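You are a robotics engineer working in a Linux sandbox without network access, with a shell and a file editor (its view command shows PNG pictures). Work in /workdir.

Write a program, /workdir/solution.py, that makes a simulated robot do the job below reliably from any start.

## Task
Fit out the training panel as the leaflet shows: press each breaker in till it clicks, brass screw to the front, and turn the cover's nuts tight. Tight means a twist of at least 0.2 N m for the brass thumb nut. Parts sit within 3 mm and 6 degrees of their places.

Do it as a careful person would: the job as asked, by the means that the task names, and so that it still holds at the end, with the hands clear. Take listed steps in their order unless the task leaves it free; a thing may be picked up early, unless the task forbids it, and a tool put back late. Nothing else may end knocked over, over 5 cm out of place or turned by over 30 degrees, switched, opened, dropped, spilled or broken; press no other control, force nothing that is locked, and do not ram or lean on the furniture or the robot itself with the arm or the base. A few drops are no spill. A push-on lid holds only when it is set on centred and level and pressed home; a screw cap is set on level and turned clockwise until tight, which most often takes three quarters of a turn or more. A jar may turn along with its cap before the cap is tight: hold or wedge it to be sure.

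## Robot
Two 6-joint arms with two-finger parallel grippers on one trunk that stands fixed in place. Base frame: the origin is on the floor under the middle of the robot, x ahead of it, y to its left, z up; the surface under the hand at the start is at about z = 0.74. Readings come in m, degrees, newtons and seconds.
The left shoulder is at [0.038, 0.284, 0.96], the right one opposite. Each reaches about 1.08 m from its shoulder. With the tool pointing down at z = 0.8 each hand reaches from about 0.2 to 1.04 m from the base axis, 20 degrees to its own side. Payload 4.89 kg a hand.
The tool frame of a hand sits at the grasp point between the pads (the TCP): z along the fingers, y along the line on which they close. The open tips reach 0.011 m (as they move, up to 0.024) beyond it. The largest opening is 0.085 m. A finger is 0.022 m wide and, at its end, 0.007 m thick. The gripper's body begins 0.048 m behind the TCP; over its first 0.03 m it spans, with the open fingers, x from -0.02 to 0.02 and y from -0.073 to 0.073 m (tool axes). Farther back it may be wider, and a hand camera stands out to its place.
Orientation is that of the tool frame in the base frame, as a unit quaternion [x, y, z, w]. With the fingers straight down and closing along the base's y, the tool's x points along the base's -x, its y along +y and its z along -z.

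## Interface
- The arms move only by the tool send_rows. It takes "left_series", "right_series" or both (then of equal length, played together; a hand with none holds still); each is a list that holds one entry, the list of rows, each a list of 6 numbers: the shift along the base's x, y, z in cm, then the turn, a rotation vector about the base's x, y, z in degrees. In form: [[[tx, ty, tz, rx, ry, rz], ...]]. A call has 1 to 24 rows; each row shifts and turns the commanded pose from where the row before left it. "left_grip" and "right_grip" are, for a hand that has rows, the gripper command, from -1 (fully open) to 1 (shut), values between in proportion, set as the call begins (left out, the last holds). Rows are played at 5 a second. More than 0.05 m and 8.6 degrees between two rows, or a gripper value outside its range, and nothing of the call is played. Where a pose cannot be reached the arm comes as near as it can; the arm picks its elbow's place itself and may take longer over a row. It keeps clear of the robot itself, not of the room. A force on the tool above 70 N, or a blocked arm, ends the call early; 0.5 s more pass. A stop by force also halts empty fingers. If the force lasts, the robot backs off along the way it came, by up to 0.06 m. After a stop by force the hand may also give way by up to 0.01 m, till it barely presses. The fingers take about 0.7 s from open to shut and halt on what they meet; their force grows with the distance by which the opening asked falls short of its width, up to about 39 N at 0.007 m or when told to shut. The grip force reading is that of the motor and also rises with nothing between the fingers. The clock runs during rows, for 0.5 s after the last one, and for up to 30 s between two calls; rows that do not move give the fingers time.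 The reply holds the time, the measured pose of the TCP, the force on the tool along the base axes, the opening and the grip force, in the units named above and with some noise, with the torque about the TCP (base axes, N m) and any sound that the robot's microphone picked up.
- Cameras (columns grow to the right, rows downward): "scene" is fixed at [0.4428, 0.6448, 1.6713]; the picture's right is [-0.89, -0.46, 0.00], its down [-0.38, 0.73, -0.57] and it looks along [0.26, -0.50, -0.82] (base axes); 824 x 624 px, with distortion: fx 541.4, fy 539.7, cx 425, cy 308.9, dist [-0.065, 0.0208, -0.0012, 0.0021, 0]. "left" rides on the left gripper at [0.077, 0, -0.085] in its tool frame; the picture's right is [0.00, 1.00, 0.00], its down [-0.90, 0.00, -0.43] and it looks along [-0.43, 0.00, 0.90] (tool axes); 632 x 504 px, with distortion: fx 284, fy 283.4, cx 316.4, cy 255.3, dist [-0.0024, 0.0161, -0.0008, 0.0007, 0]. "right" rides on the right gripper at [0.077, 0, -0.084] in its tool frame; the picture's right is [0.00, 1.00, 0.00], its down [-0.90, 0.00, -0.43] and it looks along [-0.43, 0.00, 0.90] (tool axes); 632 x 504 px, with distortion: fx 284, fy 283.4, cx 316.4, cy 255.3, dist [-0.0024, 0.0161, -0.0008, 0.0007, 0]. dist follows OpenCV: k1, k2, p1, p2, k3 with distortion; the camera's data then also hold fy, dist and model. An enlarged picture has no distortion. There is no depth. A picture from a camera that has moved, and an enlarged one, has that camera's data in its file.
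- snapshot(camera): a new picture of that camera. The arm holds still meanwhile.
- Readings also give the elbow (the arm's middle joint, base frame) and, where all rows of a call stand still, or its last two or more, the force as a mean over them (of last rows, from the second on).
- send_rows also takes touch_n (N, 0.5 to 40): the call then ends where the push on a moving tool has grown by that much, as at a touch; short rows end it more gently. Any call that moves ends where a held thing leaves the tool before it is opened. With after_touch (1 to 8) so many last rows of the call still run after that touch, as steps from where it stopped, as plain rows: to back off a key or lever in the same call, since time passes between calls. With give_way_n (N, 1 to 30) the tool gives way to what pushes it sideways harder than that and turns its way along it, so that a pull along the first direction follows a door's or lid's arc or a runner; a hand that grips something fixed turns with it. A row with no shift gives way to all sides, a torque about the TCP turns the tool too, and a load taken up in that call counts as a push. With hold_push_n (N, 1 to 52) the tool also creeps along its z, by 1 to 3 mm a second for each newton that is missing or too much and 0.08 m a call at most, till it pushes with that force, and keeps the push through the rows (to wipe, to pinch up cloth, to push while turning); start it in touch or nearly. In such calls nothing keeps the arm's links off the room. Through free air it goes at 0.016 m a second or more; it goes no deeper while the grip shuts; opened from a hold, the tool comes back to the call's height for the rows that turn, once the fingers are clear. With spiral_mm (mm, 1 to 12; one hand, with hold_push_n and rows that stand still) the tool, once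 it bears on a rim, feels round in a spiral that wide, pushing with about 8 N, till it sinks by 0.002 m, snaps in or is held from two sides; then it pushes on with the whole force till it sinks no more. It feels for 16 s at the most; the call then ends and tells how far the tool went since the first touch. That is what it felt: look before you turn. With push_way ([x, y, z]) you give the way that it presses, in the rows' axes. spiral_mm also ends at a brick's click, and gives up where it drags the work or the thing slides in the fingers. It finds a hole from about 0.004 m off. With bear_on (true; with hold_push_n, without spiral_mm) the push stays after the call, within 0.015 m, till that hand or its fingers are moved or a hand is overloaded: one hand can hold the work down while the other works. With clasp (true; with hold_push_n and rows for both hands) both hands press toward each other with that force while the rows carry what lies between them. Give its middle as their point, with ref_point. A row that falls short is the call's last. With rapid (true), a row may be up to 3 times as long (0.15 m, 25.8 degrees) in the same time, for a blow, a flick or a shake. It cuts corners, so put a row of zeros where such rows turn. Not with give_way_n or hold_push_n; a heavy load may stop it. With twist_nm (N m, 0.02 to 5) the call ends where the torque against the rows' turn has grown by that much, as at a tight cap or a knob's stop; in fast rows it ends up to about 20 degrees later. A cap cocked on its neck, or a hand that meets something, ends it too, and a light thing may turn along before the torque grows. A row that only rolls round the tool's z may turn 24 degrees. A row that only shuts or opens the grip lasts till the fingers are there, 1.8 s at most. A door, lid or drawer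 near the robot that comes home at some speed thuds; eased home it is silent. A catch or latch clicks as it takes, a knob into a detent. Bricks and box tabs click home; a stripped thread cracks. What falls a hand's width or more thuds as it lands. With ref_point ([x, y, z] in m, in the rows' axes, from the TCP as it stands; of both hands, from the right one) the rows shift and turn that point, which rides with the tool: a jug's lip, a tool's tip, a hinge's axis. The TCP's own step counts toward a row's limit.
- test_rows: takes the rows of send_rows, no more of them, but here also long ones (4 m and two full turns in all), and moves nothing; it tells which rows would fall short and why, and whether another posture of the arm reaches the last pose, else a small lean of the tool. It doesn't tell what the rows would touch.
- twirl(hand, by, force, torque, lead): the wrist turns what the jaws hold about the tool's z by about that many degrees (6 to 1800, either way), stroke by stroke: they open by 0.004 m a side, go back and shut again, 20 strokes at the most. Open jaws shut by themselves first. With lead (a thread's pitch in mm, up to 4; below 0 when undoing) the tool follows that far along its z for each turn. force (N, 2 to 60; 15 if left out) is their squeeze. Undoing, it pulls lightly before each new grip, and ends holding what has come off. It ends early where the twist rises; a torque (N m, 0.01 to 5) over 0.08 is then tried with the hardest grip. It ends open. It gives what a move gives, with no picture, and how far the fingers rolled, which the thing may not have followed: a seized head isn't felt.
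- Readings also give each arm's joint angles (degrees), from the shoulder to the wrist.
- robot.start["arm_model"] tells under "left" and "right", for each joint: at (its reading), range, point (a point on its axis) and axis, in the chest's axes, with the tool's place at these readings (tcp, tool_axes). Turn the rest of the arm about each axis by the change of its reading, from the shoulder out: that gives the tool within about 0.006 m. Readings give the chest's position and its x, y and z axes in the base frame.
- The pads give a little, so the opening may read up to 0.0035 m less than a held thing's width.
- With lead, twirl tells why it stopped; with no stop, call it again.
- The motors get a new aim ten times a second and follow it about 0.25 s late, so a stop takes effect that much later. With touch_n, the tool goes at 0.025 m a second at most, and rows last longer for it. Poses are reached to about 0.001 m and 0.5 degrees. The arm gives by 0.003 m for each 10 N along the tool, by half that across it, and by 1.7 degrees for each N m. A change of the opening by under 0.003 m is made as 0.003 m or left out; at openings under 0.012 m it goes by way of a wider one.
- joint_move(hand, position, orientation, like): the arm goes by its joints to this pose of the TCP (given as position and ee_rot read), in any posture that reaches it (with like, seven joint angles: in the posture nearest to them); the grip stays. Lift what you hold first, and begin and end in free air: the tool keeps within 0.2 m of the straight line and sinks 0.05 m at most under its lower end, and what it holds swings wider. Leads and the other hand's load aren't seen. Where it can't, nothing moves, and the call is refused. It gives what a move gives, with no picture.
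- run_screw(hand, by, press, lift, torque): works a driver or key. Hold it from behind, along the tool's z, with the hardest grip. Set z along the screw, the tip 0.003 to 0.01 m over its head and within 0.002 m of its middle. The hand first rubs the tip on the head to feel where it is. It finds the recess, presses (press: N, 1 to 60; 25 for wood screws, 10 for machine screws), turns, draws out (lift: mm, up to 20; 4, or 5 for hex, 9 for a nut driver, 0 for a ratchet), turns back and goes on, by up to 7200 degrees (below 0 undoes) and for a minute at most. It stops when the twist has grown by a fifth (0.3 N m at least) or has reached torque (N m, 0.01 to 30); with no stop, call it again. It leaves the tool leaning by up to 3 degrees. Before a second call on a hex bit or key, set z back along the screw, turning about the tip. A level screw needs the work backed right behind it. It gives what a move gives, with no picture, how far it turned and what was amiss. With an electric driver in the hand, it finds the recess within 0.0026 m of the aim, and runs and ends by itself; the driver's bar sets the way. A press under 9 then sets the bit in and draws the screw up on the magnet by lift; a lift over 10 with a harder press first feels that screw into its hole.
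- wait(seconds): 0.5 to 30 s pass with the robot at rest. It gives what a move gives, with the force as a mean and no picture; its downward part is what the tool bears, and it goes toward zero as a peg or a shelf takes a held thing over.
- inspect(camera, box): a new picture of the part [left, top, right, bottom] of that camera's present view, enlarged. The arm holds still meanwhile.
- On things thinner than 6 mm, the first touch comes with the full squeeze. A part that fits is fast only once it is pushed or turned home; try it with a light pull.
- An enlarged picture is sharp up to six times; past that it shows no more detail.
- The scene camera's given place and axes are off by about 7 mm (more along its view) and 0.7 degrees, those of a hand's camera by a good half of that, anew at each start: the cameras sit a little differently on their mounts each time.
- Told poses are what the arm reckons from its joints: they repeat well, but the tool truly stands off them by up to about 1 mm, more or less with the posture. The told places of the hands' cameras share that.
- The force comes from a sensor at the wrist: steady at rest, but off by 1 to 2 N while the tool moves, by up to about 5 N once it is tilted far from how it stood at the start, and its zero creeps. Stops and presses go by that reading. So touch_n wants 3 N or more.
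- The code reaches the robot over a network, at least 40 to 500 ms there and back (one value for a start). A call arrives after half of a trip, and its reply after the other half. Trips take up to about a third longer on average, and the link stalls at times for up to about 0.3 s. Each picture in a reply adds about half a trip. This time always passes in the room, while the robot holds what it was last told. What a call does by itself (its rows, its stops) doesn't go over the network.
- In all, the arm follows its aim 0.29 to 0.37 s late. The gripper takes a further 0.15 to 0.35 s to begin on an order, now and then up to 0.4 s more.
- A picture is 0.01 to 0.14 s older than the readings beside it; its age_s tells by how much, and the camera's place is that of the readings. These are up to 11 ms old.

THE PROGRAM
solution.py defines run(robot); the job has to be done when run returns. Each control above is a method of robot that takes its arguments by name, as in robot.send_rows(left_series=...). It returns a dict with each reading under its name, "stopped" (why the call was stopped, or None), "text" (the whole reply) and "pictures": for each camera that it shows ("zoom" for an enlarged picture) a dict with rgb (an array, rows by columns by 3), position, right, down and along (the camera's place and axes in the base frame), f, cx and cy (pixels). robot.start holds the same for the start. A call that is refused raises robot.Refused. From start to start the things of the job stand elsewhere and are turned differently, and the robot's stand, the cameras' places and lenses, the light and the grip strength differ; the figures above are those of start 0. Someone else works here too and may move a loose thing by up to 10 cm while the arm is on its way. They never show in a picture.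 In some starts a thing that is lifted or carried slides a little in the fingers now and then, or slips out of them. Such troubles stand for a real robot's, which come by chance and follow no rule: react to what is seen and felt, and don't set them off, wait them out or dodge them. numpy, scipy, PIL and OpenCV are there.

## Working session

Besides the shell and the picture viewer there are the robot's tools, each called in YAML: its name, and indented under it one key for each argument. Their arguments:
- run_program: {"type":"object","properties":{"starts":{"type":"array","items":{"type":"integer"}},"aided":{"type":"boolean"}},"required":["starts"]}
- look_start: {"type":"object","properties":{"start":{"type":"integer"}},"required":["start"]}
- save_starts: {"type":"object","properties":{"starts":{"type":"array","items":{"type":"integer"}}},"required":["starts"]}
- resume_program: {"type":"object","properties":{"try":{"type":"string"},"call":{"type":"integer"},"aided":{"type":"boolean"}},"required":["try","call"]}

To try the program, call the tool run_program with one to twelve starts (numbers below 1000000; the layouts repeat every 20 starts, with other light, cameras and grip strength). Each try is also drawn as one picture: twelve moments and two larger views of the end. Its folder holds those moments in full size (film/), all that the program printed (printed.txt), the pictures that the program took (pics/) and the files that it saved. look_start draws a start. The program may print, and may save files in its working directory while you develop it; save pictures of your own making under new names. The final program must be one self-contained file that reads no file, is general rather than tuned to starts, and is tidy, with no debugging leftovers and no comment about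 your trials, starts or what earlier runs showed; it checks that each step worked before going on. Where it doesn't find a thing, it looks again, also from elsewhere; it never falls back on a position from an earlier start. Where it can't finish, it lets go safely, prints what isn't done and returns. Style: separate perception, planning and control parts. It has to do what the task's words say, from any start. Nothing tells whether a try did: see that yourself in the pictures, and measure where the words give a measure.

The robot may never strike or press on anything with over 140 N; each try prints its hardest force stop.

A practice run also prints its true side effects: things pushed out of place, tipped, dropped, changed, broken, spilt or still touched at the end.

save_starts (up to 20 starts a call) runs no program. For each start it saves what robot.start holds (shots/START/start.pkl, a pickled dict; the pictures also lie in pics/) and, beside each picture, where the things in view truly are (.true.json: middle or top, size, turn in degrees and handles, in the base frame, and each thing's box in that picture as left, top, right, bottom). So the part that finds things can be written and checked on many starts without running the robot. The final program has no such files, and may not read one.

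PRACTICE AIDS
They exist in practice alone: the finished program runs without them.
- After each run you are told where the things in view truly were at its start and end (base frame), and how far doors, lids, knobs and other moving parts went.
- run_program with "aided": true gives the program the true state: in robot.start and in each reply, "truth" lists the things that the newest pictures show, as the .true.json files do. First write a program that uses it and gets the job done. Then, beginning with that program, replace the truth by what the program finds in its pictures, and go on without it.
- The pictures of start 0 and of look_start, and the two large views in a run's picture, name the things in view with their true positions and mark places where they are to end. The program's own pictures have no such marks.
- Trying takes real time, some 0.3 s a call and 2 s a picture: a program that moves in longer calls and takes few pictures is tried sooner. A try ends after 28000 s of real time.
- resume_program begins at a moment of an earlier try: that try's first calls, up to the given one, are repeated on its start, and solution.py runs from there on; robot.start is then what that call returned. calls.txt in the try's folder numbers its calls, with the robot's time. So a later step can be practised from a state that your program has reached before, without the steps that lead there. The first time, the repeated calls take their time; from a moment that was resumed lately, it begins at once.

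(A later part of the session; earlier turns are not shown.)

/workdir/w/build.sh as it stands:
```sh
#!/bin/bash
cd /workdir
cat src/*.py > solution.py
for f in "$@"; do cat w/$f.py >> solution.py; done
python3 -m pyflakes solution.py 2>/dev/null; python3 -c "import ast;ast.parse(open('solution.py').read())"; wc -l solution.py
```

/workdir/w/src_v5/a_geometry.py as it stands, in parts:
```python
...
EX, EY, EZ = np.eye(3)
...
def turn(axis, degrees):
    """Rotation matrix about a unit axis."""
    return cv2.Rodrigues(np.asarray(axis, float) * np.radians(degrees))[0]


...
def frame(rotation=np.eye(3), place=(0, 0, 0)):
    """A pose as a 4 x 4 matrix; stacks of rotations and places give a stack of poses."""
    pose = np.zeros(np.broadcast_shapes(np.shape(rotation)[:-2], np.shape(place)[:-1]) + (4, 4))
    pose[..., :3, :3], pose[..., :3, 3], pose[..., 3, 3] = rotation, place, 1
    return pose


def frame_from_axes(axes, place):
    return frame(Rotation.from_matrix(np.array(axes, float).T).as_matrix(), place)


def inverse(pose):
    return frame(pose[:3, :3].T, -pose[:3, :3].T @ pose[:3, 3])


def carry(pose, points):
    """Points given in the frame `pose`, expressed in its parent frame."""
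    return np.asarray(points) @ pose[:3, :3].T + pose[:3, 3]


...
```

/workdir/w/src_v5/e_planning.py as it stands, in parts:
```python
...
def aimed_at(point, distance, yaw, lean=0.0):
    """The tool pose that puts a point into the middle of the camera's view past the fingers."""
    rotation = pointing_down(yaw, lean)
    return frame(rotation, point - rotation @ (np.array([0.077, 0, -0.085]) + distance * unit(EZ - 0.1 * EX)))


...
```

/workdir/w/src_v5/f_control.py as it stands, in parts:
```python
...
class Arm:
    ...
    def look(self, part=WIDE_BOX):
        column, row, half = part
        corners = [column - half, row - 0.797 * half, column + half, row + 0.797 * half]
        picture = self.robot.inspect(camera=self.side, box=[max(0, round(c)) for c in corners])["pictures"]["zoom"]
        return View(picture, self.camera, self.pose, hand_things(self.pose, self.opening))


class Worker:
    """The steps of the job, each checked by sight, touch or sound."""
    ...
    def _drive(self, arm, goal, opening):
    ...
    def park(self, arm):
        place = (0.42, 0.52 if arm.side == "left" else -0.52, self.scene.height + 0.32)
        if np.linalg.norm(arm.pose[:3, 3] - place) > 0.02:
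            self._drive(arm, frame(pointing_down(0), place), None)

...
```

run_program:
  starts: [43,47,52,53,56,57,58,59]

```text
start 43: the program ran to its end; ended at 1369 s after 405 calls; force stops 0; side effects: none; picture: runs/014_start43/film.png
truly, at the start (base frame, m): training panel middle [0.625, 0.07, 0.776], turned -90.0 degrees; neutral bar middle [0.598, 0.328, 0.762], turned 2.0 degrees; ground bar middle [0.56, 0.265, 0.762], turned 7.0 degrees; panel cover middle [0.668, 0.443, 0.774], turned 2.0 degrees; main breaker middle [0.691, -0.199, 0.775], turned 152.0 degrees; twenty amp breaker middle [0.57, -0.263, 0.783], turned -79.0 degrees; fifteen amp breaker middle [0.706, -0.336, 0.783], turned -79.0 degrees; ground fault breaker middle [0.707, -0.397, 0.761], turned 152.0 degrees; fifteen amp breaker middle [0.695, -0.281, 0.783], turned -79.0 degrees; twenty amp breaker middle [0.589, -0.365, 0.783], turned -79.0 degrees; twenty amp breaker middle [0.56, -0.211, 0.783], turned -79.0 degrees; ground fault breaker middle [0.579, -0.314, 0.783], turned -79.0 degrees; fifteen amp breaker middle [0.599, -0.416, 0.783], turned -79.0 degrees; brass thumb nut middle [0.708, 0.311, 0.759], turned -88.0 degrees; brass thumb nut middle [0.768, 0.309, 0.759], turned -28.0 degrees; breaker board middle [0.64, -0.302, 0.744], turned -79.0 degrees
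truly, at the end (base frame, m): training panel middle [0.625, 0.07, 0.776], turned -90.0 degrees; neutral bar middle [0.687, 0.152, 0.761], turned 90.0 degrees; ground bar middle [0.563, -0.012, 0.761], turned -90.0 degrees; panel cover middle [0.625, 0.07, 0.812], turned -90.0 degrees; main breaker middle [0.625, 0.196, 0.784], turned -90.0 degrees; twenty amp breaker middle [0.625, 0.014, 0.784], turned -90.0 degrees; fifteen amp breaker middle [0.625, 0.042, 0.784], turned -90.0 degrees; ground fault breaker middle [0.625, -0.042, 0.784], turned -90.0 degrees; fifteen amp breaker middle [0.625, 0.126, 0.784], turned -90.0 degrees; twenty amp breaker middle [0.625, -0.014, 0.784], turned -90.0 degrees; twenty amp breaker middle [0.625, 0.154, 0.784], turned -90.0 degrees; ground fault breaker middle [0.625, 0.098, 0.784], turned -90.0 degrees; fifteen amp breaker middle [0.625, -0.07, 0.784], turned -90.0 degrees; brass thumb nut middle [0.687, 0.07, 0.809], turned -120.0 degrees; brass thumb nut middle [0.563, 0.07, 0.809], turned -44.0 degrees; cover board middle [0.67, 0.395, 0.749], turned -88.0 degrees
Looking again: the neutral bar slipped from the grip.
The panel is fitted out.

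start 47: the program ran to its end; ended at 1268 s after 370 calls; force stops 0; side effects: none; picture: runs/014_start47/film.png
truly, at the start (base frame, m): training panel middle [0.641, -0.018, 0.776], turned 3.0 degrees; neutral bar middle [0.644, 0.222, 0.762], turned 6.0 degrees; ground bar middle [0.618, 0.158, 0.762], turned 4.0 degrees; panel cover middle [0.707, 0.341, 0.774], turned 6.0 degrees; main breaker middle [0.76, -0.272, 0.783], turned -96.0 degrees; twenty amp breaker middle [0.637, -0.295, 0.783], turned -96.0 degrees; fifteen amp breaker middle [0.745, -0.405, 0.783], turned -96.0 degrees; ground fault breaker middle [0.739, -0.461, 0.783], turned -96.0 degrees; fifteen amp breaker middle [0.752, -0.35, 0.783], turned -96.0 degrees; twenty amp breaker middle [0.625, -0.398, 0.783], turned -96.0 degrees; twenty amp breaker middle [0.643, -0.243, 0.783], turned -96.0 degrees; ground fault breaker middle [0.631, -0.346, 0.783], turned -96.0 degrees; fifteen amp breaker middle [0.619, -0.45, 0.783], turned -96.0 degrees; brass thumb nut middle [0.756, 0.211, 0.759], turned -84.0 degrees; brass thumb nut middle [0.825, 0.218, 0.759], turned -84.0 degrees; cover board middle [0.712, 0.293, 0.749], turned -84.0 degrees
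truly, at the end (base frame, m): training panel middle [0.641, -0.018, 0.776], turned 3.0 degrees; neutral bar middle [0.555, 0.04, 0.761], turned 3.0 degrees; ground bar middle [0.727, -0.075, 0.761], turned 3.0 degrees; panel cover middle [0.641, -0.017, 0.812], turned 3.0 degrees; main breaker middle [0.515, -0.025, 0.784], turned 3.0 degrees; twenty amp breaker middle [0.697, -0.014, 0.784], turned 3.0 degrees; fifteen amp breaker middle [0.669, -0.016, 0.784], turned 3.0 degrees; ground fault breaker middle [0.613, -0.019, 0.784], turned 3.0 degrees; fifteen amp breaker middle [0.781, -0.009, 0.784], turned 3.0 degrees; twenty amp breaker middle [0.557, -0.023, 0.784], turned 3.0 degrees; twenty amp breaker middle [0.725, -0.013, 0.784], turned 3.0 degrees; ground fault breaker middle [0.753, -0.011, 0.784], turned 3.0 degrees; fifteen amp breaker middle [0.585, -0.021, 0.784], turned 3.0 degrees; brass thumb nut middle [0.645, -0.079, 0.809], turned -173.0 degrees; brass thumb nut middle [0.637, 0.044, 0.809], turned -106.0 degrees; folded blue t-shirt middle [0.504, 0.756, 0.769], turned -89.0 degrees
Looking again: the blue breaker slipped from the grip.
The panel is fitted out.

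start 52: the program ran to its end; ended at 1528 s after 471 calls; force stops 0; side effects: none; picture: runs/014_start52/film.png
truly, at the start (base frame, m): training panel middle [0.613, 0.06, 0.776], turned 84.0 degrees; neutral bar middle [0.584, 0.331, 0.762], turned -179.0 degrees; ground bar middle [0.596, 0.282, 0.762], turned 6.0 degrees; panel cover middle [0.655, 0.444, 0.774], turned 6.0 degrees; main breaker middle [0.703, -0.168, 0.783], turned -90.0 degrees; twenty amp breaker middle [0.583, -0.204, 0.783], turned -90.0 degrees; fifteen amp breaker middle [0.703, -0.302, 0.783], turned -90.0 degrees; ground fault breaker middle [0.703, -0.358, 0.783], turned -90.0 degrees; fifteen amp breaker middle [0.703, -0.246, 0.783], turned -90.0 degrees; twenty amp breaker middle [0.583, -0.308, 0.783], turned -90.0 degrees; twenty amp breaker middle [0.583, -0.152, 0.783], turned -90.0 degrees; ground fault breaker middle [0.594, -0.251, 0.783], turned 81.0 degrees; fifteen amp breaker middle [0.583, -0.36, 0.783], turned -90.0 degrees; brass thumb nut middle [0.703, 0.314, 0.759], turned -84.0 degrees; brass thumb nut middle [0.773, 0.321, 0.759], turned -84.0 degrees; breaker board middle [0.645, -0.256, 0.744], turned -90.0 degrees
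truly, at the end (base frame, m): training panel middle [0.613, 0.06, 0.776], turned 84.0 degrees; neutral bar middle [0.542, -0.015, 0.761], turned 84.0 degrees; ground bar middle [0.683, 0.135, 0.761], turned -96.0 degrees; panel cover middle [0.613, 0.061, 0.812], turned -96.0 degrees; main breaker middle [0.599, -0.065, 0.784], turned 84.0 degrees; twenty amp breaker middle [0.603, -0.023, 0.784], turned 83.0 degrees; fifteen amp breaker middle [0.616, 0.088, 0.784], turned 84.0 degrees; ground fault breaker middle [0.625, 0.172, 0.784], turned 84.0 degrees; fifteen amp breaker middle [0.628, 0.199, 0.784], turned 83.0 degrees; twenty amp breaker middle [0.622, 0.144, 0.784], turned 84.0 degrees; twenty amp breaker middle [0.619, 0.116, 0.784], turned 83.0 degrees; ground fault breaker middle [0.61, 0.032, 0.784], turned 83.0 degrees; fifteen amp breaker middle [0.607, 0.005, 0.784], turned 83.0 degrees; brass thumb nut middle [0.674, 0.053, 0.809], turned -61.0 degrees; brass thumb nut middle [0.551, 0.067, 0.809], turned 167.0 degrees; cover board middle [0.66, 0.396, 0.749], turned -84.0 degrees
Looking again: the red breaker slipped from the grip.
Looking again: the thumb nut slipped from the grip.
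Looking again: the thumb nut slipped from the grip.
The panel is fitted out.

start 53: the program ran to its end; ended at 1622 s after 541 calls; force stops 0; side effects: none; picture: runs/014_start53/film.png
truly, at the start (base frame, m): training panel middle [0.617, -0.034, 0.776], turned -94.0 degrees; neutral bar middle [0.378, 0.141, 0.753], turned 67.0 degrees; ground bar middle [0.517, 0.201, 0.762], turned 75.0 degrees; panel cover middle [0.625, 0.344, 0.774], turned 0.0 degrees; main breaker middle [0.653, -0.268, 0.783], turned -90.0 degrees; twenty amp breaker middle [0.533, -0.304, 0.783], turned -90.0 degrees; fifteen amp breaker middle [0.653, -0.402, 0.783], turned -90.0 degrees; ground fault breaker middle [0.653, -0.458, 0.783], turned -90.0 degrees; fifteen amp breaker middle [0.653, -0.346, 0.783], turned -90.0 degrees; twenty amp breaker middle [0.533, -0.408, 0.783], turned -90.0 degrees; twenty amp breaker middle [0.533, -0.252, 0.783], turned -90.0 degrees; ground fault breaker middle [0.533, -0.356, 0.783], turned -90.0 degrees; fifteen amp breaker middle [0.511, -0.48, 0.761], turned -116.0 degrees; brass thumb nut middle [0.64, 0.219, 0.759], turned 159.0 degrees; brass thumb nut middle [0.73, 0.21, 0.759], turned -90.0 degrees; breaker board middle [0.595, -0.356, 0.744], turned -90.0 degrees
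truly, at the end (base frame, m): training panel middle [0.617, -0.034, 0.776], turned -94.0 degrees; neutral bar middle [0.685, 0.043, 0.761], turned 86.0 degrees; ground bar middle [0.55, -0.111, 0.761], turned 86.0 degrees; panel cover middle [0.617, -0.035, 0.812], turned -94.0 degrees; main breaker middle [0.626, 0.091, 0.784], turned -94.0 degrees; twenty amp breaker middle [0.613, -0.09, 0.784], turned -94.0 degrees; fifteen amp breaker middle [0.621, 0.021, 0.784], turned -94.0 degrees; ground fault breaker middle [0.609, -0.146, 0.784], turned -94.0 degrees; fifteen amp breaker middle [0.615, -0.062, 0.784], turned -94.0 degrees; twenty amp breaker middle [0.611, -0.118, 0.784], turned -94.0 degrees; twenty amp breaker middle [0.623, 0.049, 0.784], turned -94.0 degrees; ground fault breaker middle [0.619, -0.007, 0.784], turned -94.0 degrees; fifteen amp breaker middle [0.607, -0.174, 0.784], turned -94.0 degrees; brass thumb nut middle [0.679, -0.039, 0.809], turned 123.0 degrees; brass thumb nut middle [0.555, -0.03, 0.809], turned -130.0 degrees; folded blue t-shirt middle [0.403, 0.756, 0.769], turned -89.0 degrees
Looking again: the main breaker slipped from the grip.
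Looking again: the blue breaker slipped from the grip.
Looking again: the red breaker slipped from the grip.
Looking again: the right hand met something on its way.
The panel is fitted out.

start 56: the program ran to its end; ended at 729 s after 286 calls; force stops 0; side effects: none; picture: runs/014_start56/film.png
truly, at the start (base frame, m): training panel middle [0.733, -0.018, 0.776], turned -91.0 degrees; neutral bar middle [0.7, 0.232, 0.762], turned 0.0 degrees; ground bar middle [0.7, 0.188, 0.762], turned 0.0 degrees; panel cover middle [0.775, 0.344, 0.774], turned 0.0 degrees; main breaker middle [0.837, -0.296, 0.775], turned -27.0 degrees; twenty amp breaker middle [0.689, -0.299, 0.783], turned -101.0 degrees; fifteen amp breaker middle [0.788, -0.417, 0.783], turned -101.0 degrees; ground fault breaker middle [0.778, -0.472, 0.783], turned -101.0 degrees; fifteen amp breaker middle [0.799, -0.362, 0.783], turned -101.0 degrees; twenty amp breaker middle [0.669, -0.401, 0.783], turned -101.0 degrees; twenty amp breaker middle [0.698, -0.247, 0.783], turned -101.0 degrees; ground fault breaker middle [0.679, -0.35, 0.783], turned -101.0 degrees; fifteen amp breaker middle [0.66, -0.452, 0.783], turned -101.0 degrees; brass thumb nut middle [0.81, 0.21, 0.759], turned -90.0 degrees; brass thumb nut middle [0.88, 0.21, 0.759], turned -90.0 degrees; breaker board middle [0.74, -0.361, 0.744], turned -101.0 degrees
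truly, at the end (base frame, m): training panel middle [0.733, -0.018, 0.776], turned -91.0 degrees; neutral bar middle [0.797, 0.063, 0.761], turned -91.0 degrees; ground bar middle [0.67, -0.099, 0.761], turned -91.0 degrees; panel cover middle [0.775, 0.344, 0.774], turned 0.0 degrees; main breaker middle [0.559, -0.101, 0.766], turned 30.0 degrees; twenty amp breaker middle [0.689, -0.299, 0.783], turned -101.0 degrees; fifteen amp breaker middle [0.788, -0.417, 0.783], turned -101.0 degrees; ground fault breaker middle [0.778, -0.472, 0.783], turned -101.0 degrees; fifteen amp breaker middle [0.799, -0.362, 0.783], turned -101.0 degrees; twenty amp breaker middle [0.669, -0.401, 0.783], turned -101.0 degrees; twenty amp breaker middle [0.698, -0.247, 0.783], turned -101.0 degrees; ground fault breaker middle [0.679, -0.35, 0.783], turned -101.0 degrees; fifteen amp breaker middle [0.66, -0.452, 0.783], turned -101.0 degrees; brass thumb nut middle [0.81, 0.21, 0.759], turned -90.0 degrees; brass thumb nut middle [0.88, 0.21, 0.759], turned -90.0 degrees; folded blue t-shirt middle [0.554, 0.756, 0.769], turned -89.0 degrees
Looking again: the fingers did not close on the main breaker.
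Looking again: the fingers did not close on the main breaker.
Looking again: the fingers did not close on the main breaker.
Looking again: the fingers did not close on the main breaker.
Looking again: the fingers did not close on the main breaker.
Looking again: the fingers did not close on the main breaker.
Not done: main breaker, red breaker, blue breaker, yellow breaker, blue breaker, red breaker, red breaker, yellow breaker, blue breaker, cover, thumb nut, thumb nut

start 57: the program ran to its end; ended at 1271 s after 395 calls; force stops 0; side effects: none; picture: runs/014_start57/film.png
truly, at the start (base frame, m): training panel middle [0.673, -0.081, 0.776], turned -19.0 degrees; neutral bar middle [0.651, 0.149, 0.762], turned 4.0 degrees; ground bar middle [0.613, 0.1, 0.762], turned -160.0 degrees; panel cover middle [0.716, 0.278, 0.774], turned 3.0 degrees; main breaker middle [0.76, -0.352, 0.783], turned -99.0 degrees; twenty amp breaker middle [0.636, -0.37, 0.783], turned -99.0 degrees; fifteen amp breaker middle [0.74, -0.485, 0.783], turned -99.0 degrees; ground fault breaker middle [0.732, -0.54, 0.783], turned -99.0 degrees; fifteen amp breaker middle [0.748, -0.429, 0.783], turned -99.0 degrees; twenty amp breaker middle [0.62, -0.473, 0.783], turned -99.0 degrees; twenty amp breaker middle [0.644, -0.318, 0.783], turned -99.0 degrees; ground fault breaker middle [0.628, -0.421, 0.783], turned -99.0 degrees; fifteen amp breaker middle [0.613, -0.524, 0.783], turned -99.0 degrees; brass thumb nut middle [0.758, 0.146, 0.759], turned -87.0 degrees; brass thumb nut middle [0.828, 0.15, 0.759], turned -87.0 degrees; breaker board middle [0.69, -0.431, 0.744], turned -99.0 degrees
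truly, at the end (base frame, m): training panel middle [0.673, -0.081, 0.776], turned -19.0 degrees; neutral bar middle [0.616, 0.004, 0.761], turned -19.0 degrees; ground bar middle [0.731, -0.166, 0.761], turned 161.0 degrees; panel cover middle [0.674, -0.081, 0.812], turned -19.0 degrees; main breaker middle [0.554, -0.04, 0.784], turned -19.0 degrees; twenty amp breaker middle [0.753, -0.108, 0.784], turned -19.0 degrees; fifteen amp breaker middle [0.7, -0.09, 0.784], turned -19.0 degrees; ground fault breaker middle [0.647, -0.072, 0.784], turned -19.0 degrees; fifteen amp breaker middle [0.805, -0.127, 0.784], turned -19.0 degrees; twenty amp breaker middle [0.594, -0.053, 0.784], turned -20.0 degrees; twenty amp breaker middle [0.726, -0.099, 0.784], turned -19.0 degrees; ground fault breaker middle [0.779, -0.118, 0.784], turned -19.0 degrees; fifteen amp breaker middle [0.62, -0.063, 0.784], turned -19.0 degrees; brass thumb nut middle [0.653, -0.14, 0.809], turned -103.0 degrees; brass thumb nut middle [0.693, -0.022, 0.809], turned -128.0 degrees; folded blue t-shirt middle [0.503, 0.706, 0.769], turned -89.0 degrees
Looking again: the red breaker slipped from the grip.
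Looking again: the thumb nut slipped from the grip.
The panel is fitted out.

start 58: the program ran to its end; ended at 1195 s after 380 calls; force stops 0; side effects: none; picture: runs/014_start58/film.png
truly, at the start (base frame, m): training panel middle [0.712, 0.091, 0.776], turned 7.0 degrees; neutral bar middle [0.698, 0.312, 0.762], turned 1.0 degrees; ground bar middle [0.669, 0.253, 0.762], turned -12.0 degrees; panel cover middle [0.771, 0.426, 0.774], turned 1.0 degrees; main breaker middle [0.802, -0.182, 0.783], turned -86.0 degrees; twenty amp breaker middle [0.685, -0.226, 0.783], turned -86.0 degrees; fifteen amp breaker middle [0.812, -0.315, 0.783], turned -86.0 degrees; ground fault breaker middle [0.816, -0.371, 0.783], turned -86.0 degrees; fifteen amp breaker middle [0.808, -0.26, 0.783], turned -86.0 degrees; twenty amp breaker middle [0.693, -0.33, 0.783], turned -86.0 degrees; twenty amp breaker middle [0.682, -0.174, 0.783], turned -86.0 degrees; ground fault breaker middle [0.689, -0.278, 0.783], turned -86.0 degrees; fifteen amp breaker middle [0.697, -0.382, 0.783], turned -86.0 degrees; brass thumb nut middle [0.806, 0.302, 0.759], turned -60.0 degrees; brass thumb nut middle [0.878, 0.294, 0.759], turned -89.0 degrees; cover board middle [0.772, 0.378, 0.749], turned -89.0 degrees
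truly, at the end (base frame, m): training panel middle [0.712, 0.091, 0.776], turned 7.0 degrees; neutral bar middle [0.624, 0.143, 0.761], turned 7.0 degrees; ground bar middle [0.801, 0.039, 0.761], turned 7.0 degrees; panel cover middle [0.713, 0.091, 0.812], turned 6.0 degrees; main breaker middle [0.587, 0.076, 0.784], turned 6.0 degrees; twenty amp breaker middle [0.796, 0.101, 0.784], turned 7.0 degrees; fifteen amp breaker middle [0.74, 0.094, 0.784], turned 6.0 degrees; ground fault breaker middle [0.684, 0.088, 0.784], turned 6.0 degrees; fifteen amp breaker middle [0.851, 0.107, 0.784], turned 6.0 degrees; twenty amp breaker middle [0.629, 0.081, 0.784], turned 6.0 degrees; twenty amp breaker middle [0.768, 0.098, 0.784], turned 7.0 degrees; ground fault breaker middle [0.823, 0.104, 0.784], turned 7.0 degrees; fifteen amp breaker middle [0.657, 0.084, 0.784], turned 7.0 degrees; brass thumb nut middle [0.719, 0.029, 0.809], turned -88.0 degrees; brass thumb nut middle [0.705, 0.153, 0.809], turned -105.0 degrees
The panel is fitted out.

start 59: the program ran to its end; ended at 1050 s after 328 calls; force stops 0; side effects: none; picture: runs/014_start59/film.png
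truly, at the start (base frame, m): training panel middle [0.759, 0.061, 0.776], turned -94.0 degrees; neutral bar middle [0.732, 0.325, 0.762], turned -3.0 degrees; ground bar middle [0.73, 0.281, 0.762], turned -3.0 degrees; panel cover middle [0.813, 0.433, 0.774], turned -3.0 degrees; main breaker middle [0.853, -0.168, 0.783], turned -90.0 degrees; twenty amp breaker middle [0.733, -0.204, 0.783], turned -90.0 degrees; fifteen amp breaker middle [0.853, -0.302, 0.783], turned -90.0 degrees; ground fault breaker middle [0.853, -0.358, 0.783], turned -90.0 degrees; fifteen amp breaker middle [0.853, -0.246, 0.783], turned -90.0 degrees; twenty amp breaker middle [0.733, -0.308, 0.783], turned -90.0 degrees; twenty amp breaker middle [0.733, -0.152, 0.783], turned -90.0 degrees; ground fault breaker middle [0.733, -0.256, 0.783], turned -90.0 degrees; fifteen amp breaker middle [0.733, -0.36, 0.783], turned -90.0 degrees; brass thumb nut middle [0.859, 0.291, 0.759], turned 139.0 degrees; brass thumb nut middle [0.92, 0.268, 0.759], turned 157.0 degrees; breaker board middle [0.795, -0.256, 0.744], turned -90.0 degrees
truly, at the end (base frame, m): training panel middle [0.759, 0.061, 0.776], turned -94.0 degrees; neutral bar middle [0.827, 0.139, 0.761], turned -94.0 degrees; ground bar middle [0.691, -0.016, 0.761], turned -94.0 degrees; panel cover middle [0.759, 0.061, 0.812], turned -94.0 degrees; main breaker middle [0.768, 0.187, 0.784], turned -95.0 degrees; twenty amp breaker middle [0.755, 0.005, 0.784], turned -94.0 degrees; fifteen amp breaker middle [0.757, 0.033, 0.784], turned -94.0 degrees; ground fault breaker middle [0.751, -0.051, 0.784], turned -94.0 degrees; fifteen amp breaker middle [0.763, 0.117, 0.784], turned -94.0 degrees; twenty amp breaker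 middle [0.753, -0.023, 0.784], turned -94.0 degrees; twenty amp breaker middle [0.765, 0.145, 0.784], turned -95.0 degrees; ground fault breaker middle [0.761, 0.089, 0.784], turned -94.0 degrees; fifteen amp breaker middle [0.749, -0.078, 0.784], turned -94.0 degrees; brass thumb nut middle [0.821, 0.057, 0.809], turned 125.0 degrees; brass thumb nut middle [0.697, 0.066, 0.809], turned 125.0 degrees
The panel is fitted out.
```

```bash
cd /workdir; grep -n -E "MOVE|MISHAP|FILLED|anyhow" runs/014_start56/log.txt | cut -c1-220; awk '/MOVE.*main/{c++} c>=1' runs/014_start56/log.txt | head -75 | cut -c1-230
```

```text
61:  47  107.4 MOVE ('left', 'neutral bar', array([700.5, 232.1, 760.6]), 'tilt', 0, 'grip', 10, 'lean', 0, 'seat', array([-82.,  62.,   8.]))
90:  66  177.9 FILLED neutral bar
91:  66  177.9 MOVE ('left', 'ground bar', array([700.1, 187.6, 761.5]), 'tilt', 0, 'grip', 10, 'lean', 0, 'seat', array([ 82., -62.,   8.]))
119:  85  214.7 FILLED ground bar
120:  85  214.7 MOVE ('right', 'main breaker', array([ 837.3, -297. ,  775.2]), 'tilt', 90, 'grip', 42, 'lean', 0, 'relay', array([ 530.6, -117. ,  766.9]))
139: 100  252.3 MOVE ('left', 'main breaker', array([ 560.7, -100.5,  765.5]), 'tilt', 90, 'grip', 42, 'lean', 45, 'relay', array([560. ,   0. , 740.4]))
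149: 108  269.4 MISHAP ('the fingers did not close on the main breaker',)
179: 137  317.7 anyhow main breaker 16s [ 558.7 -101.6  740.4] [41, 42, 43, 44] (0.79, array([ 559.8, -101.1,  766.4]), 'panel', array([  86.7, -172. ,   25.8]), 'tilt', 90)
185: 137  317.7 MOVE ('right', 'main breaker', array([ 559.8, -101.1,  766.4]), 'tilt', 90, 'grip', 42, 'lean', 45, 'relay', array([560. ,   0. , 740.4]))
194: 144  361.2 MISHAP ('the fingers did not close on the main breaker',)
223: 172  405.0 anyhow main breaker 16s [ 558.8 -101.4  740.4] [54, 55, 56, 57] (0.78, array([ 559.7, -101.2,  766.2]), 'panel', array([  86.8, -172.1,   25.6]), 'tilt', 90)
229: 172  405.0 MOVE ('left', 'main breaker', array([ 559.7, -101.2,  766.2]), 'tilt', 90, 'grip', 42, 'lean', 45, 'relay', array([560. ,   0. , 740.4]))
238: 179  450.2 MISHAP ('the fingers did not close on the main breaker',)
266: 206  497.0 anyhow main breaker 14s [ 558.8 -101.7  740.4] [66, 67, 68, 69] (0.76, array([ 559.8, -101.2,  766. ]), 'panel', array([  86.8, -171.9,   25.4]), 'tilt', 90)
272: 206  497.0 MOVE ('right', 'main breaker', array([ 559.8, -101.2,  766. ]), 'tilt', 90, 'grip', 42, 'lean', 45, 'relay', array([560. ,   0. , 740.4]))
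281: 213  540.3 MISHAP ('the fingers did not close on the main breaker',)
308: 239  583.4 anyhow main breaker 18s [ 558.8 -101.5  740.4] [78, 79, 80, 81] (0.76, array([ 559.8, -101.2,  766. ]), 'panel', array([  86.8, -171.9,   25.4]), 'tilt', 90)
314: 239  583.4 MOVE ('left', 'main breaker', array([ 559.8, -101.2,  766. ]), 'tilt', 90, 'grip', 42, 'lean', 45, 'relay', array([560. ,   0. , 740.4]))
324: 247  630.1 MISHAP ('the fingers did not close on the main breaker',)
354: 276  677.9 anyhow main breaker 18s [ 558.5 -101.7  740.4] [91, 92, 93, 94] (0.77, array([ 559.9, -101.1,  766. ]), 'panel', array([  86.7, -171.9,   25.4]), 'tilt', 90)
360: 276  677.9 MOVE ('right', 'main breaker', array([ 559.9, -101.1,  766. ]), 'tilt', 90, 'grip', 42, 'lean', 45, 'relay', array([560. ,   0. , 740.4]))
369: 283  721.2 MISHAP ('the fingers did not close on the main breaker',)
  85  214.7 MOVE ('right', 'main breaker', array([ 837.3, -297. ,  775.2]), 'tilt', 90, 'grip', 42, 'lean', 0, 'relay', array([ 530.6, -117. ,  766.9]))
  86  220.8     l send_ 19 {} at [-530.7 -326.   319. ] F [0.7 0.  0.2] w 22.1   
  87  224.3     r send_ 14 {'right_grip': -0.34} at [289.8 130.6 141.5] F [ 0.1 -0.6 -0.2] w 57.1   
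  88  224.3   view 30
  88  224.3   locate main breaker merit 0.77 share 1.00 moved [0.2 0.8 0.2] [ 0.8 -1.2  0.8]
  88  224.3   locate blue breaker merit 0.88 share 1.00 moved [-0.4 -0.1 -0.9] [-0.7  0.1  0.2]
  89  226.2     r send_ 3 {} at [289.5 131.3 127.5] F [0.3 0.1 0.3] w 57.1   
  90  229.3     r send_ 12 {'touch_n': 7} at [289.5 131.1  76. ] F [0.3 0.  0. ] w 57.1   
  91  231.0     r send_ 5 {'touch_n': 7} at [289.3 130.9  56.8] F [ 0.3 -0.2 -0.2] w 57.1   
  92  233.1     r send_ 1 {'right_grip': 1.0} at [289.5 131.   57. ] F [-0.1 -0.2  0.1] w 42.0   
  93  235.4     r send_ 8 {} at [289.6 131.4 148.3] F [ 0.1  0.3 -2.9] w 42.0   
  94  238.9     r send_ 14 {} at [  72.  -150.9  148.7] F [ 0.1 -0.1 -2.3] w 42.0   
  95  238.9   view 31
  95  238.9   held main breaker support 0.88 share 0.95 moved [0.1 0.6 1.2] [0.  1.7 0.1]
  96  241.8     r send_ 3 {} at [  73.8 -150.5  135.2] F [ 0.2  0.3 -2.3] w 42.0   
  97  245.7     r send_ 16 {'touch_n': 7} at [  73.5 -150.6   62.5] F [ 0.1  0.1 -2.7] w 42.0   
  98  248.1     r send_ 13 {'touch_n': 5} at [  73.9 -149.9   49. ] F [-0.1 -0.2 -2.8] w 42.0  stopped in row 9 (right hand): the force on the tool changed by as much as was asked; the commanded pose now lies on the row's line, as
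  99  249.6     r send_ 1 {'right_grip': -0.34} at [  73.8 -150.9   49.4] F [ 0.5  0.  -0.1] w 57.1   
 100  252.3     r send_ 10 {} at [  75.7 -152.4  134. ] F [ 0.5 -0.1 -0.9] w 57.7   
 100  252.3 MOVE ('left', 'main breaker', array([ 560.7, -100.5,  765.5]), 'tilt', 90, 'grip', 42, 'lean', 45, 'relay', array([560. ,   0. , 740.4]))
 101  256.1     r send_ 14 {} at [ 508.1 -302.6  319.9] F [ 0.5  0.5 -1. ] w 57.1   
 102  260.8     l send_ 20 {'left_grip': -0.34} at [ 35.8 -88.  101.2] F [ 1.4  3.1 -2.9] w 57.1   
 103  260.8   view 32
 103  260.8   locate main breaker merit 0.67 share 1.00 moved [-2.  -1.1 -1.9] [-0.1 -1.4  0.6]
 104  262.7     l send_ 3 {} at [ 40.3 -99.8  89.1] F [ 1.4  3.3 -2.6] w 57.1   
 105  265.8     l send_ 12 {'touch_n': 7} at [  60.  -127.9   52.4] F [ 1.   3.5 -2.6] w 57.1   
 106  266.9     l send_ 2 {} at [  59.1 -130.3   53.5] F [ 1.4  3.5 -2.3] w 57.1   
 107  268.2     l send_ 5 {'touch_n': 7} at [  61.9 -132.7   48.8] F [ 1.8  3.4 -0.4] w 57.1  stopped in row 4 (left hand): the force on the tool changed by as much as was asked; the commanded pose now lies on the row's line, as f
 108  269.4     l send_ 4 {'touch_n': 7} at [  61.9 -132.6   48.8] F [ 1.9  3.2 -1.6] w 57.1  stopped in row 3 (left hand): the force on the tool changed by as much as was asked; the commanded pose now lies on the row's line, as f
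 108  269.4 MISHAP ('the fingers did not close on the main breaker',)
 109  270.2     l send_ 1 {'left_grip': -0.34} at [  61.4 -133.2   49.1] F [ 2.9  3.6 -1.5] w 57.1   
 110  272.7     l send_ 9 {} at [ 34.9 -90.8  99.3] F [ 1.   3.  -2.7] w 57.1   
 111  277.4     l send_ 20 {} at [-531.2 -326.6  321. ] F [ 0.3 -0.5  0.1] w 57.1   
 112  279.4     r send_ 6 {'right_grip': -1.0} at [ 345.9 -196.6  349.1] F [ 0.2  0.1 -0.2] w 85.1   
 113  279.4   view 33
 114  281.8     r send_ 8 {'right_grip': -1.0} at [341.3  54.6 350. ] F [-0.3  0.4 -0.4] w 85.1   
 115  281.8   view 34
 116  284.4     r send_ 8 {'right_grip': -1.0} at [ 69.6  47.7 350.4] F [-0.3 -0.4 -0.3] w 85.1   
 117  284.4   view 35
 118  286.8     r send_ 8 {'right_grip': -1.0} at [  76.8 -202.4  349.7] F [-0.1  0.3 -0.1] w 85.1   
 119  286.8   view 36
 120  290.3     r send_ 13 {} at [ 507.7 -302.   320. ] F [0.3 0.2 0. ] w 85.1   
 121  292.2     l send_ 6 {'left_grip': -1.0} at [-393.4 -212.   348.7] F [0.2 0.1 0. ] w 85.1   
 122  292.2   view 37
 123  294.6     l send_ 8 {'left_grip': -1.0} at [-399.1   37.1  349.8] F [0.1 0.2 0.3] w 85.1   
 124  294.6   view 38
 125  297.1     l send_ 8 {'left_grip': -1.0} at [-129.2   43.1  349.6] F [0.1 0.2 0.3] w 85.1   
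 126  297.1   view 39
 127  299.5     l send_ 8 {'left_grip': -1.0} at [-124.2 -206.7  349.7] F [ 0.6 -0.5  0. ] w 85.1   
 128  299.5   view 40
 129  304.1     l send_ 12 {} at [-530.6 -325.9  319.9] F [ 0.6 -0.2  0. ] w 85.1   
 130  307.4     r send_ 13 {'right_grip': -1.0} at [  86.5 -141.1  227.5] F [ 0.1 -0.1 -0.5] w 85.1   
 131  307.4   view 41
 132  310.8     r send_ 13 {'right_grip': -1.0} at [ 113.9 -177.6  227.7] F [0.4 0.4 0.4] w 85.1   
 133  310.8   view 42
 134  314.3     r send_ 13 {'right_grip': -1.0} at [  88.9 -233.5  220.3] F [0.6 0.4 0.2] w 85.1   
 135  314.3   view 43
 136  317.7     r send_ 13 {'right_grip': -1.0} at [  61.1 -179.   227.3] F [ 0.3 -0.1  0.2] w 85.1   
 137  317.7   view 44
 137  317.7 anyhow main breaker 16s [ 558.7 -101.6  740.4] [41, 42, 43, 44] (0.79, array([ 559.8, -101.1,  766.4]), 'panel', array([  86.7, -172. ,   25.8]), 'tilt', 90)
 137  317.7 detect cover 2.8s [(0.85, [776.0, 344.0, 774.0], 180, 0)]
 137  317.7 detect red breaker 11.1s [(0.78, [699.0, -248.0, 783.0], -101, 0), (0.77, [689.0, -299.0, 783.0], -101, 0), (0.74, [669.0, -401.0, 785.0], -101, 0)]
 137  317.7 detect blue breaker 7.8s [(0.72, [799.0, -363.0, 784.0], -101, 0), (0.66, [790.0, -418.0, 779.0], -101, 0), (0.63, [660.0, -452.0, 782.0], -101, 0)]
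 137  317.7 detect yellow breaker 6.8s [(0.8, [779.0, -474.0, 779.0], -101, 0), (0.79, [679.0, -350.0, 784.0], -101, 0)]
 137  317.7 detect thumb nut 6.1s [(0.91, [810.0, 210.0, 759.0], 14, 0), (0.89, [880.0, 210.0, 759.0], -12, 0)]
 137  317.7 MOVE ('right', 'main breaker', array([ 559.8, -101.1,  766.4]), 'tilt', 90, 'grip', 42, 'lean', 45, 'relay', array([560. ,   0. , 740.4]))
 138  352.7     r send_ 21 {'right_grip': -0.34} at [ 35.7 -89.5 102. ] F [ 0.2 -0.3  0.7] w 57.1   
 139  352.7   view 45
 139  352.7   locate main breaker merit 0.70 share 1.00 moved [-1.1 -0.3 -2.7] [ 0.1 -1.4  0.7]
 140  354.4     r send_ 3 {} at [ 41.3 -99.4  89.2] F [0.1 0.  0.3] w 57.1   
 141  357.5     r send_ 12 {'touch_n': 7} at [  59.1 -129.2   52.4] F [ 0.4 -0.5  0.2] w 57.1   
 142  358.7     r send_ 2 {} at [  59.1 -130.2   53.5] F [ 0.3 -0.4 -0.2] w 57.1   
 143  360.2     r send_ 5 {'touch_n': 7} at [  61.5 -132.5   48.7] F [ 0.1 -0.2  0.8] w 57.1  stopped in row 4 (right hand): the force on the tool changed by as much as was asked; the commanded pose now lies on the row's line, as 
 144  361.2     r send_ 4 {'touch_n': 7} at [  61.6 -132.9   48.9] F [ 0.7 -0.2  1.5] w 57.1  stopped in row 3 (right hand): the force on the tool changed by as much as was asked; the commanded pose now lies on the row's line, as 
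 144  361.2 MISHAP ('the fingers did not close on the main breaker',)
```

```bash
cd /workdir/w; cat show.py; python3 show.py 014_56:30:o 014_56:31:o 014_56:32:o 014_56:32 014_56:42:o 014_56:43
```

```text
from dev import *
# show.py run:view[:o] ...
ims=[]
for a in sys.argv[1:]:
    R,n,*o=a.split(':'); R=R if 'start' in R else R.replace('_','_start'); v=loadv(R,int(n))
    im=overlay(v,[t for t in v.things if t.part.name!='panel'],1) if o else raw(v)
    cv2.putText(im,a,(5,20),0,0.6,(0,0,255),2); ims.append(cv2.resize(im,(632,504)))
while len(ims)%3: ims.append(ims[0]*0)
cv2.imwrite('o.png',np.vstack([np.hstack(ims[k:k+3]) for k in range(0,len(ims),3)]))
```

View /workdir/w/o.png

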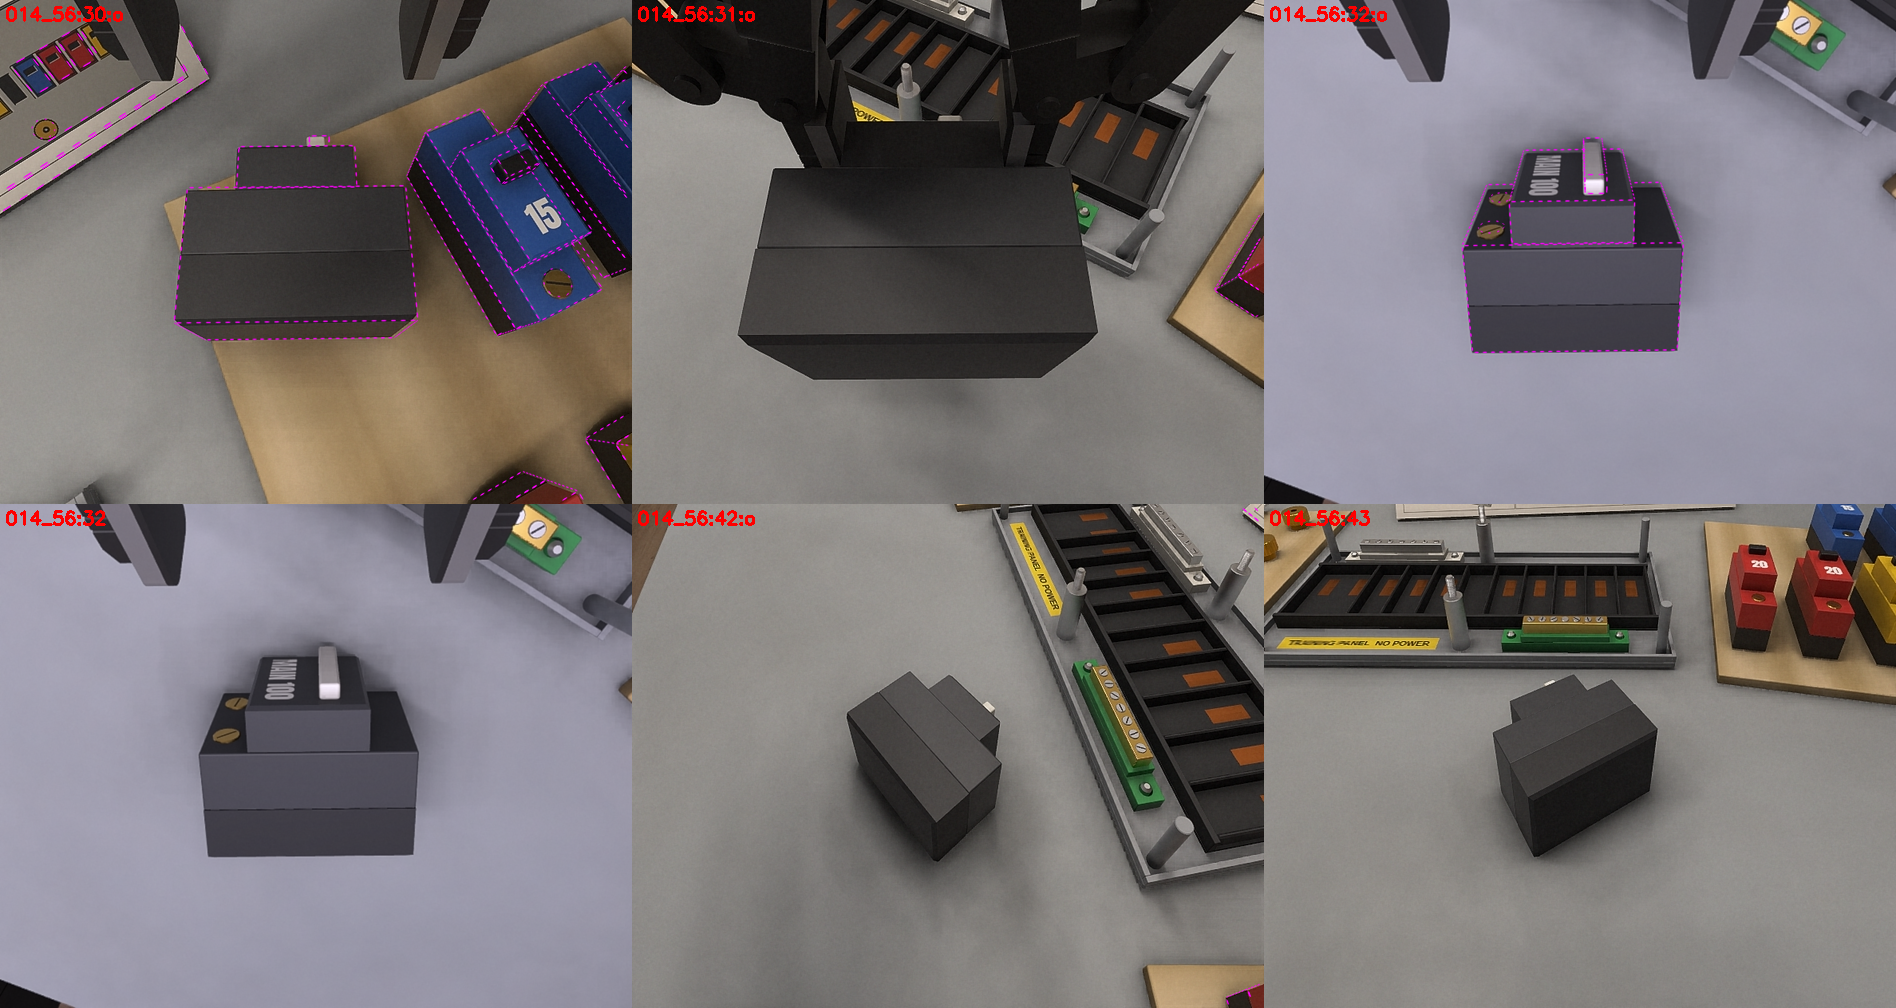

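```bash
cd /workdir; ls runs/014_start56/film | head -20; python3 -c "
import cv2,glob
f=sorted(glob.glob('runs/014_start56/film/*.png')); print([cv2.imread(x).shape for x in f[:2]])
im=cv2.imread('start0/pics/000_scene.png'); print(im.shape)
"; cat start0/pics/000_scene.json
```

```text
00_0s.png
01_26s.png
02_58s.png
03_88s.png
04_149s.png
05_178s.png
06_224s.png
07_266s.png
08_353s.png
09_463s.png
10_561s.png
11_729s.png
[(400, 640, 3), (400, 640, 3)]
(624, 824, 3)
{"position": [0.4428, 0.6448, 1.6713], "right": [-0.8855, -0.4646, 0.0], "down": [-0.3822, 0.7285, -0.5685], "along": [0.2641, -0.5034, -0.8227], "f": 541.4, "cx": 425.0, "cy": 308.9, "fy": 539.7, "dist": [-0.065, 0.0208, -0.0012, 0.0021, 0], "model": "radial", "age_s": 0.03}
```

View /workdir/runs/014_start56/film.png

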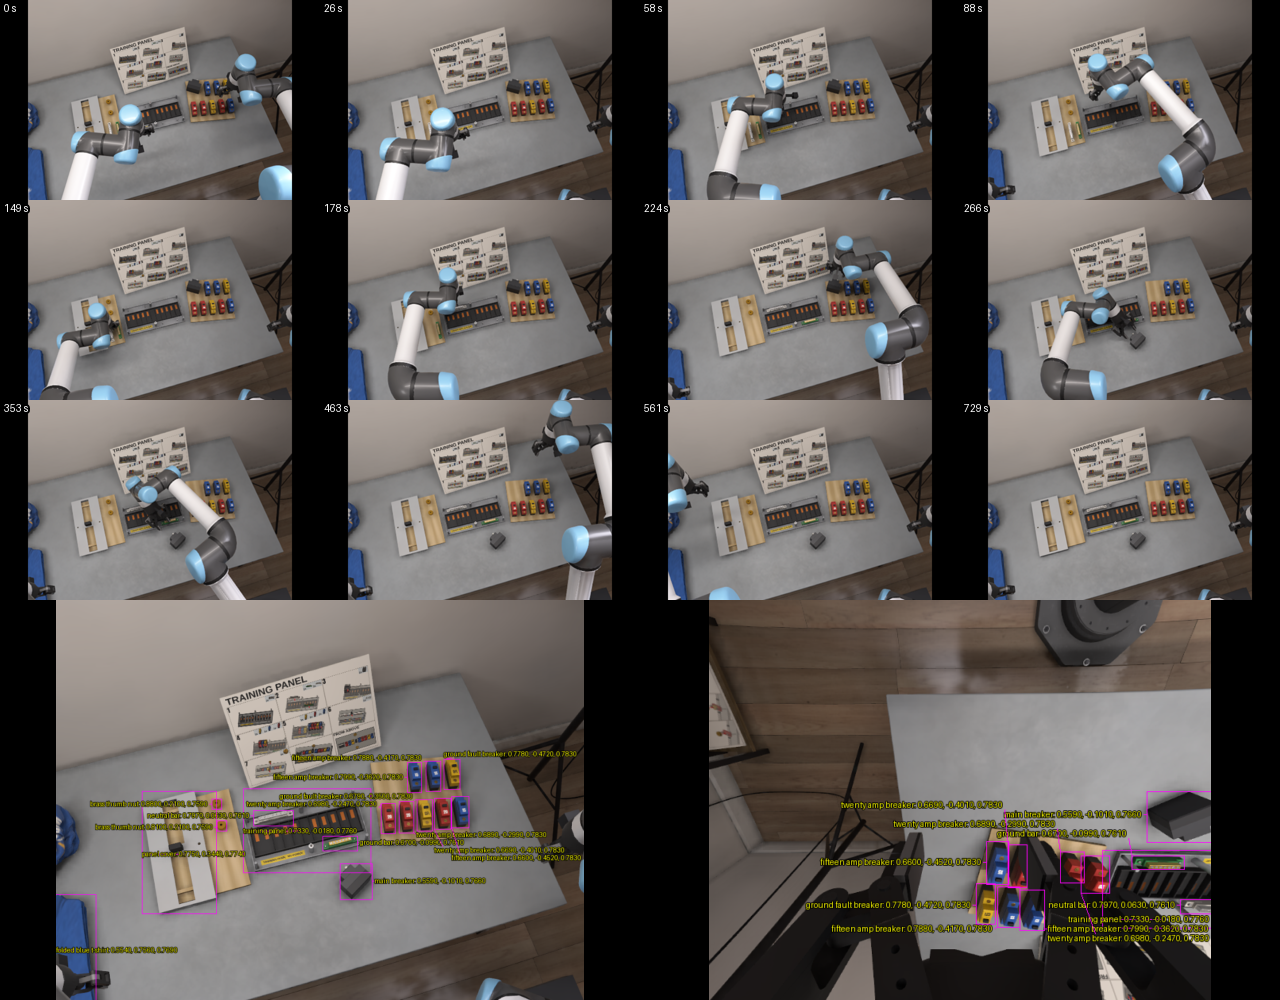

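```bash
cd /workdir; cat > w/probe_hand.py <<'EOF'


def run(robot):
    import pickle
    w = Worker(robot); L, R = w.arms['left'], w.arms['right']; out = []
    w.park(L); w.park(R)
    for k, (roll, op) in enumerate(((0, 57), (90, 57), (180, 57), (180, 20), (-90, 20))):
        rot = turn(EZ, 40) @ turn(EY, 95) @ turn(EZ, roll + 180)
        goal = frame(rot, (0.72, -0.02, 0.97))
        try:
            w.park(L)
            w._drive(R, goal, op)
            w._drive(L, aimed_at(carry(goal, (0, 0, -0.09)), 0.36, -50, 0), 85)
            v = L.look(); out.append((v.rgb, v.told, v.focal, v.centre, R.pose, R.opening)); print(k, 'ok')
        except Mishap as m:
            print(k, m)
    pickle.dump(out, open('hand.pkl', 'wb'))
EOF
w/build.sh probe_hand
```

```text
1945 solution.py
```

run_program:
  starts: [56]

```text
start 56: the program ran to its end; ended at 75 s after 29 calls; force stops 0; side effects: none; picture: runs/015_start56/film.png
truly, at the start (base frame, m): training panel middle [0.733, -0.018, 0.776], turned -91.0 degrees; neutral bar middle [0.7, 0.232, 0.762], turned 0.0 degrees; ground bar middle [0.7, 0.188, 0.762], turned 0.0 degrees; panel cover middle [0.775, 0.344, 0.774], turned 0.0 degrees; main breaker middle [0.837, -0.296, 0.775], turned -27.0 degrees; twenty amp breaker middle [0.689, -0.299, 0.783], turned -101.0 degrees; fifteen amp breaker middle [0.788, -0.417, 0.783], turned -101.0 degrees; ground fault breaker middle [0.778, -0.472, 0.783], turned -101.0 degrees; fifteen amp breaker middle [0.799, -0.362, 0.783], turned -101.0 degrees; twenty amp breaker middle [0.669, -0.401, 0.783], turned -101.0 degrees; twenty amp breaker middle [0.698, -0.247, 0.783], turned -101.0 degrees; ground fault breaker middle [0.679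, -0.35, 0.783], turned -101.0 degrees; fifteen amp breaker middle [0.66, -0.452, 0.783], turned -101.0 degrees; brass thumb nut middle [0.81, 0.21, 0.759], turned -90.0 degrees; brass thumb nut middle [0.88, 0.21, 0.759], turned -90.0 degrees; breaker board middle [0.74, -0.361, 0.744], turned -101.0 degrees
truly, at the end (base frame, m): training panel middle [0.733, -0.018, 0.776], turned -91.0 degrees; neutral bar middle [0.7, 0.232, 0.762], turned 0.0 degrees; ground bar middle [0.7, 0.188, 0.762], turned 0.0 degrees; panel cover middle [0.775, 0.344, 0.774], turned 0.0 degrees; main breaker middle [0.837, -0.296, 0.775], turned -27.0 degrees; twenty amp breaker middle [0.689, -0.299, 0.783], turned -101.0 degrees; fifteen amp breaker middle [0.788, -0.417, 0.783], turned -101.0 degrees; ground fault breaker middle [0.778, -0.472, 0.783], turned -101.0 degrees; fifteen amp breaker middle [0.799, -0.362, 0.783], turned -101.0 degrees; twenty amp breaker middle [0.669, -0.401, 0.783], turned -101.0 degrees; twenty amp breaker middle [0.698, -0.247, 0.783], turned -101.0 degrees; ground fault breaker middle [0.679, -0.35, 0.783], turned -101.0 degrees; fifteen amp breaker middle [0.66, -0.452, 0.783], turned -101.0 degrees; brass thumb nut middle [0.81, 0.21, 0.759], turned -90.0 degrees; brass thumb nut middle [0.88, 0.21, 0.759], turned -90.0 degrees; panel leaflet middle [1.02, -0.094, 0.873], turned -86.0 degrees
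0 the right arm did not get where it should
1 the left arm did not get where it should
2 the left arm did not get where it should
3 the left arm did not get where it should
4 the left arm did not get where it should
```

```bash
cd /workdir; cat > w/probe_hand.py <<'EOF'


def run(robot):
    import pickle
    w = Worker(robot); L, R = w.arms['left'], w.arms['right']; out = []
    w.park(L); w.park(R); p = robot.start['pictures']['scene']
    cam = frame_from_axes([p[a] for a in ('right', 'down', 'along')], p['position'])
    for k, (roll, op) in enumerate(((90, 57), (135, 57), (180, 57), (-135, 57), (-90, 57), (-90, 20), (180, 20), (135, 20))):
        rot = turn(EZ, 10) @ turn(EY, 100) @ turn(EZ, roll + 180)
        goal = frame(rot, (0.80, -0.02, 1.1))
        try:
            w._drive(R, goal, op)
            q = carry(inverse(cam), carry(R.pose, (0, 0, -0.09))); u, v = q[:2] / q[2] * p['f'] + (p['cx'], p['cy']); h = 0.17 / q[2] * p['f']
            z = robot.inspect(camera='scene', box=[int(u - h), int(v - h * .75), int(u + h), int(v + h * .75)])['pictures']['zoom']
            out.append((dict(z), R.pose, R.opening)); print(k, 'ok')
        except Mishap as m:
            print(k, m)
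    pickle.dump(out, open('hand.pkl', 'wb'))
EOF
w/build.sh probe_hand
```

```text
1946 solution.py
```

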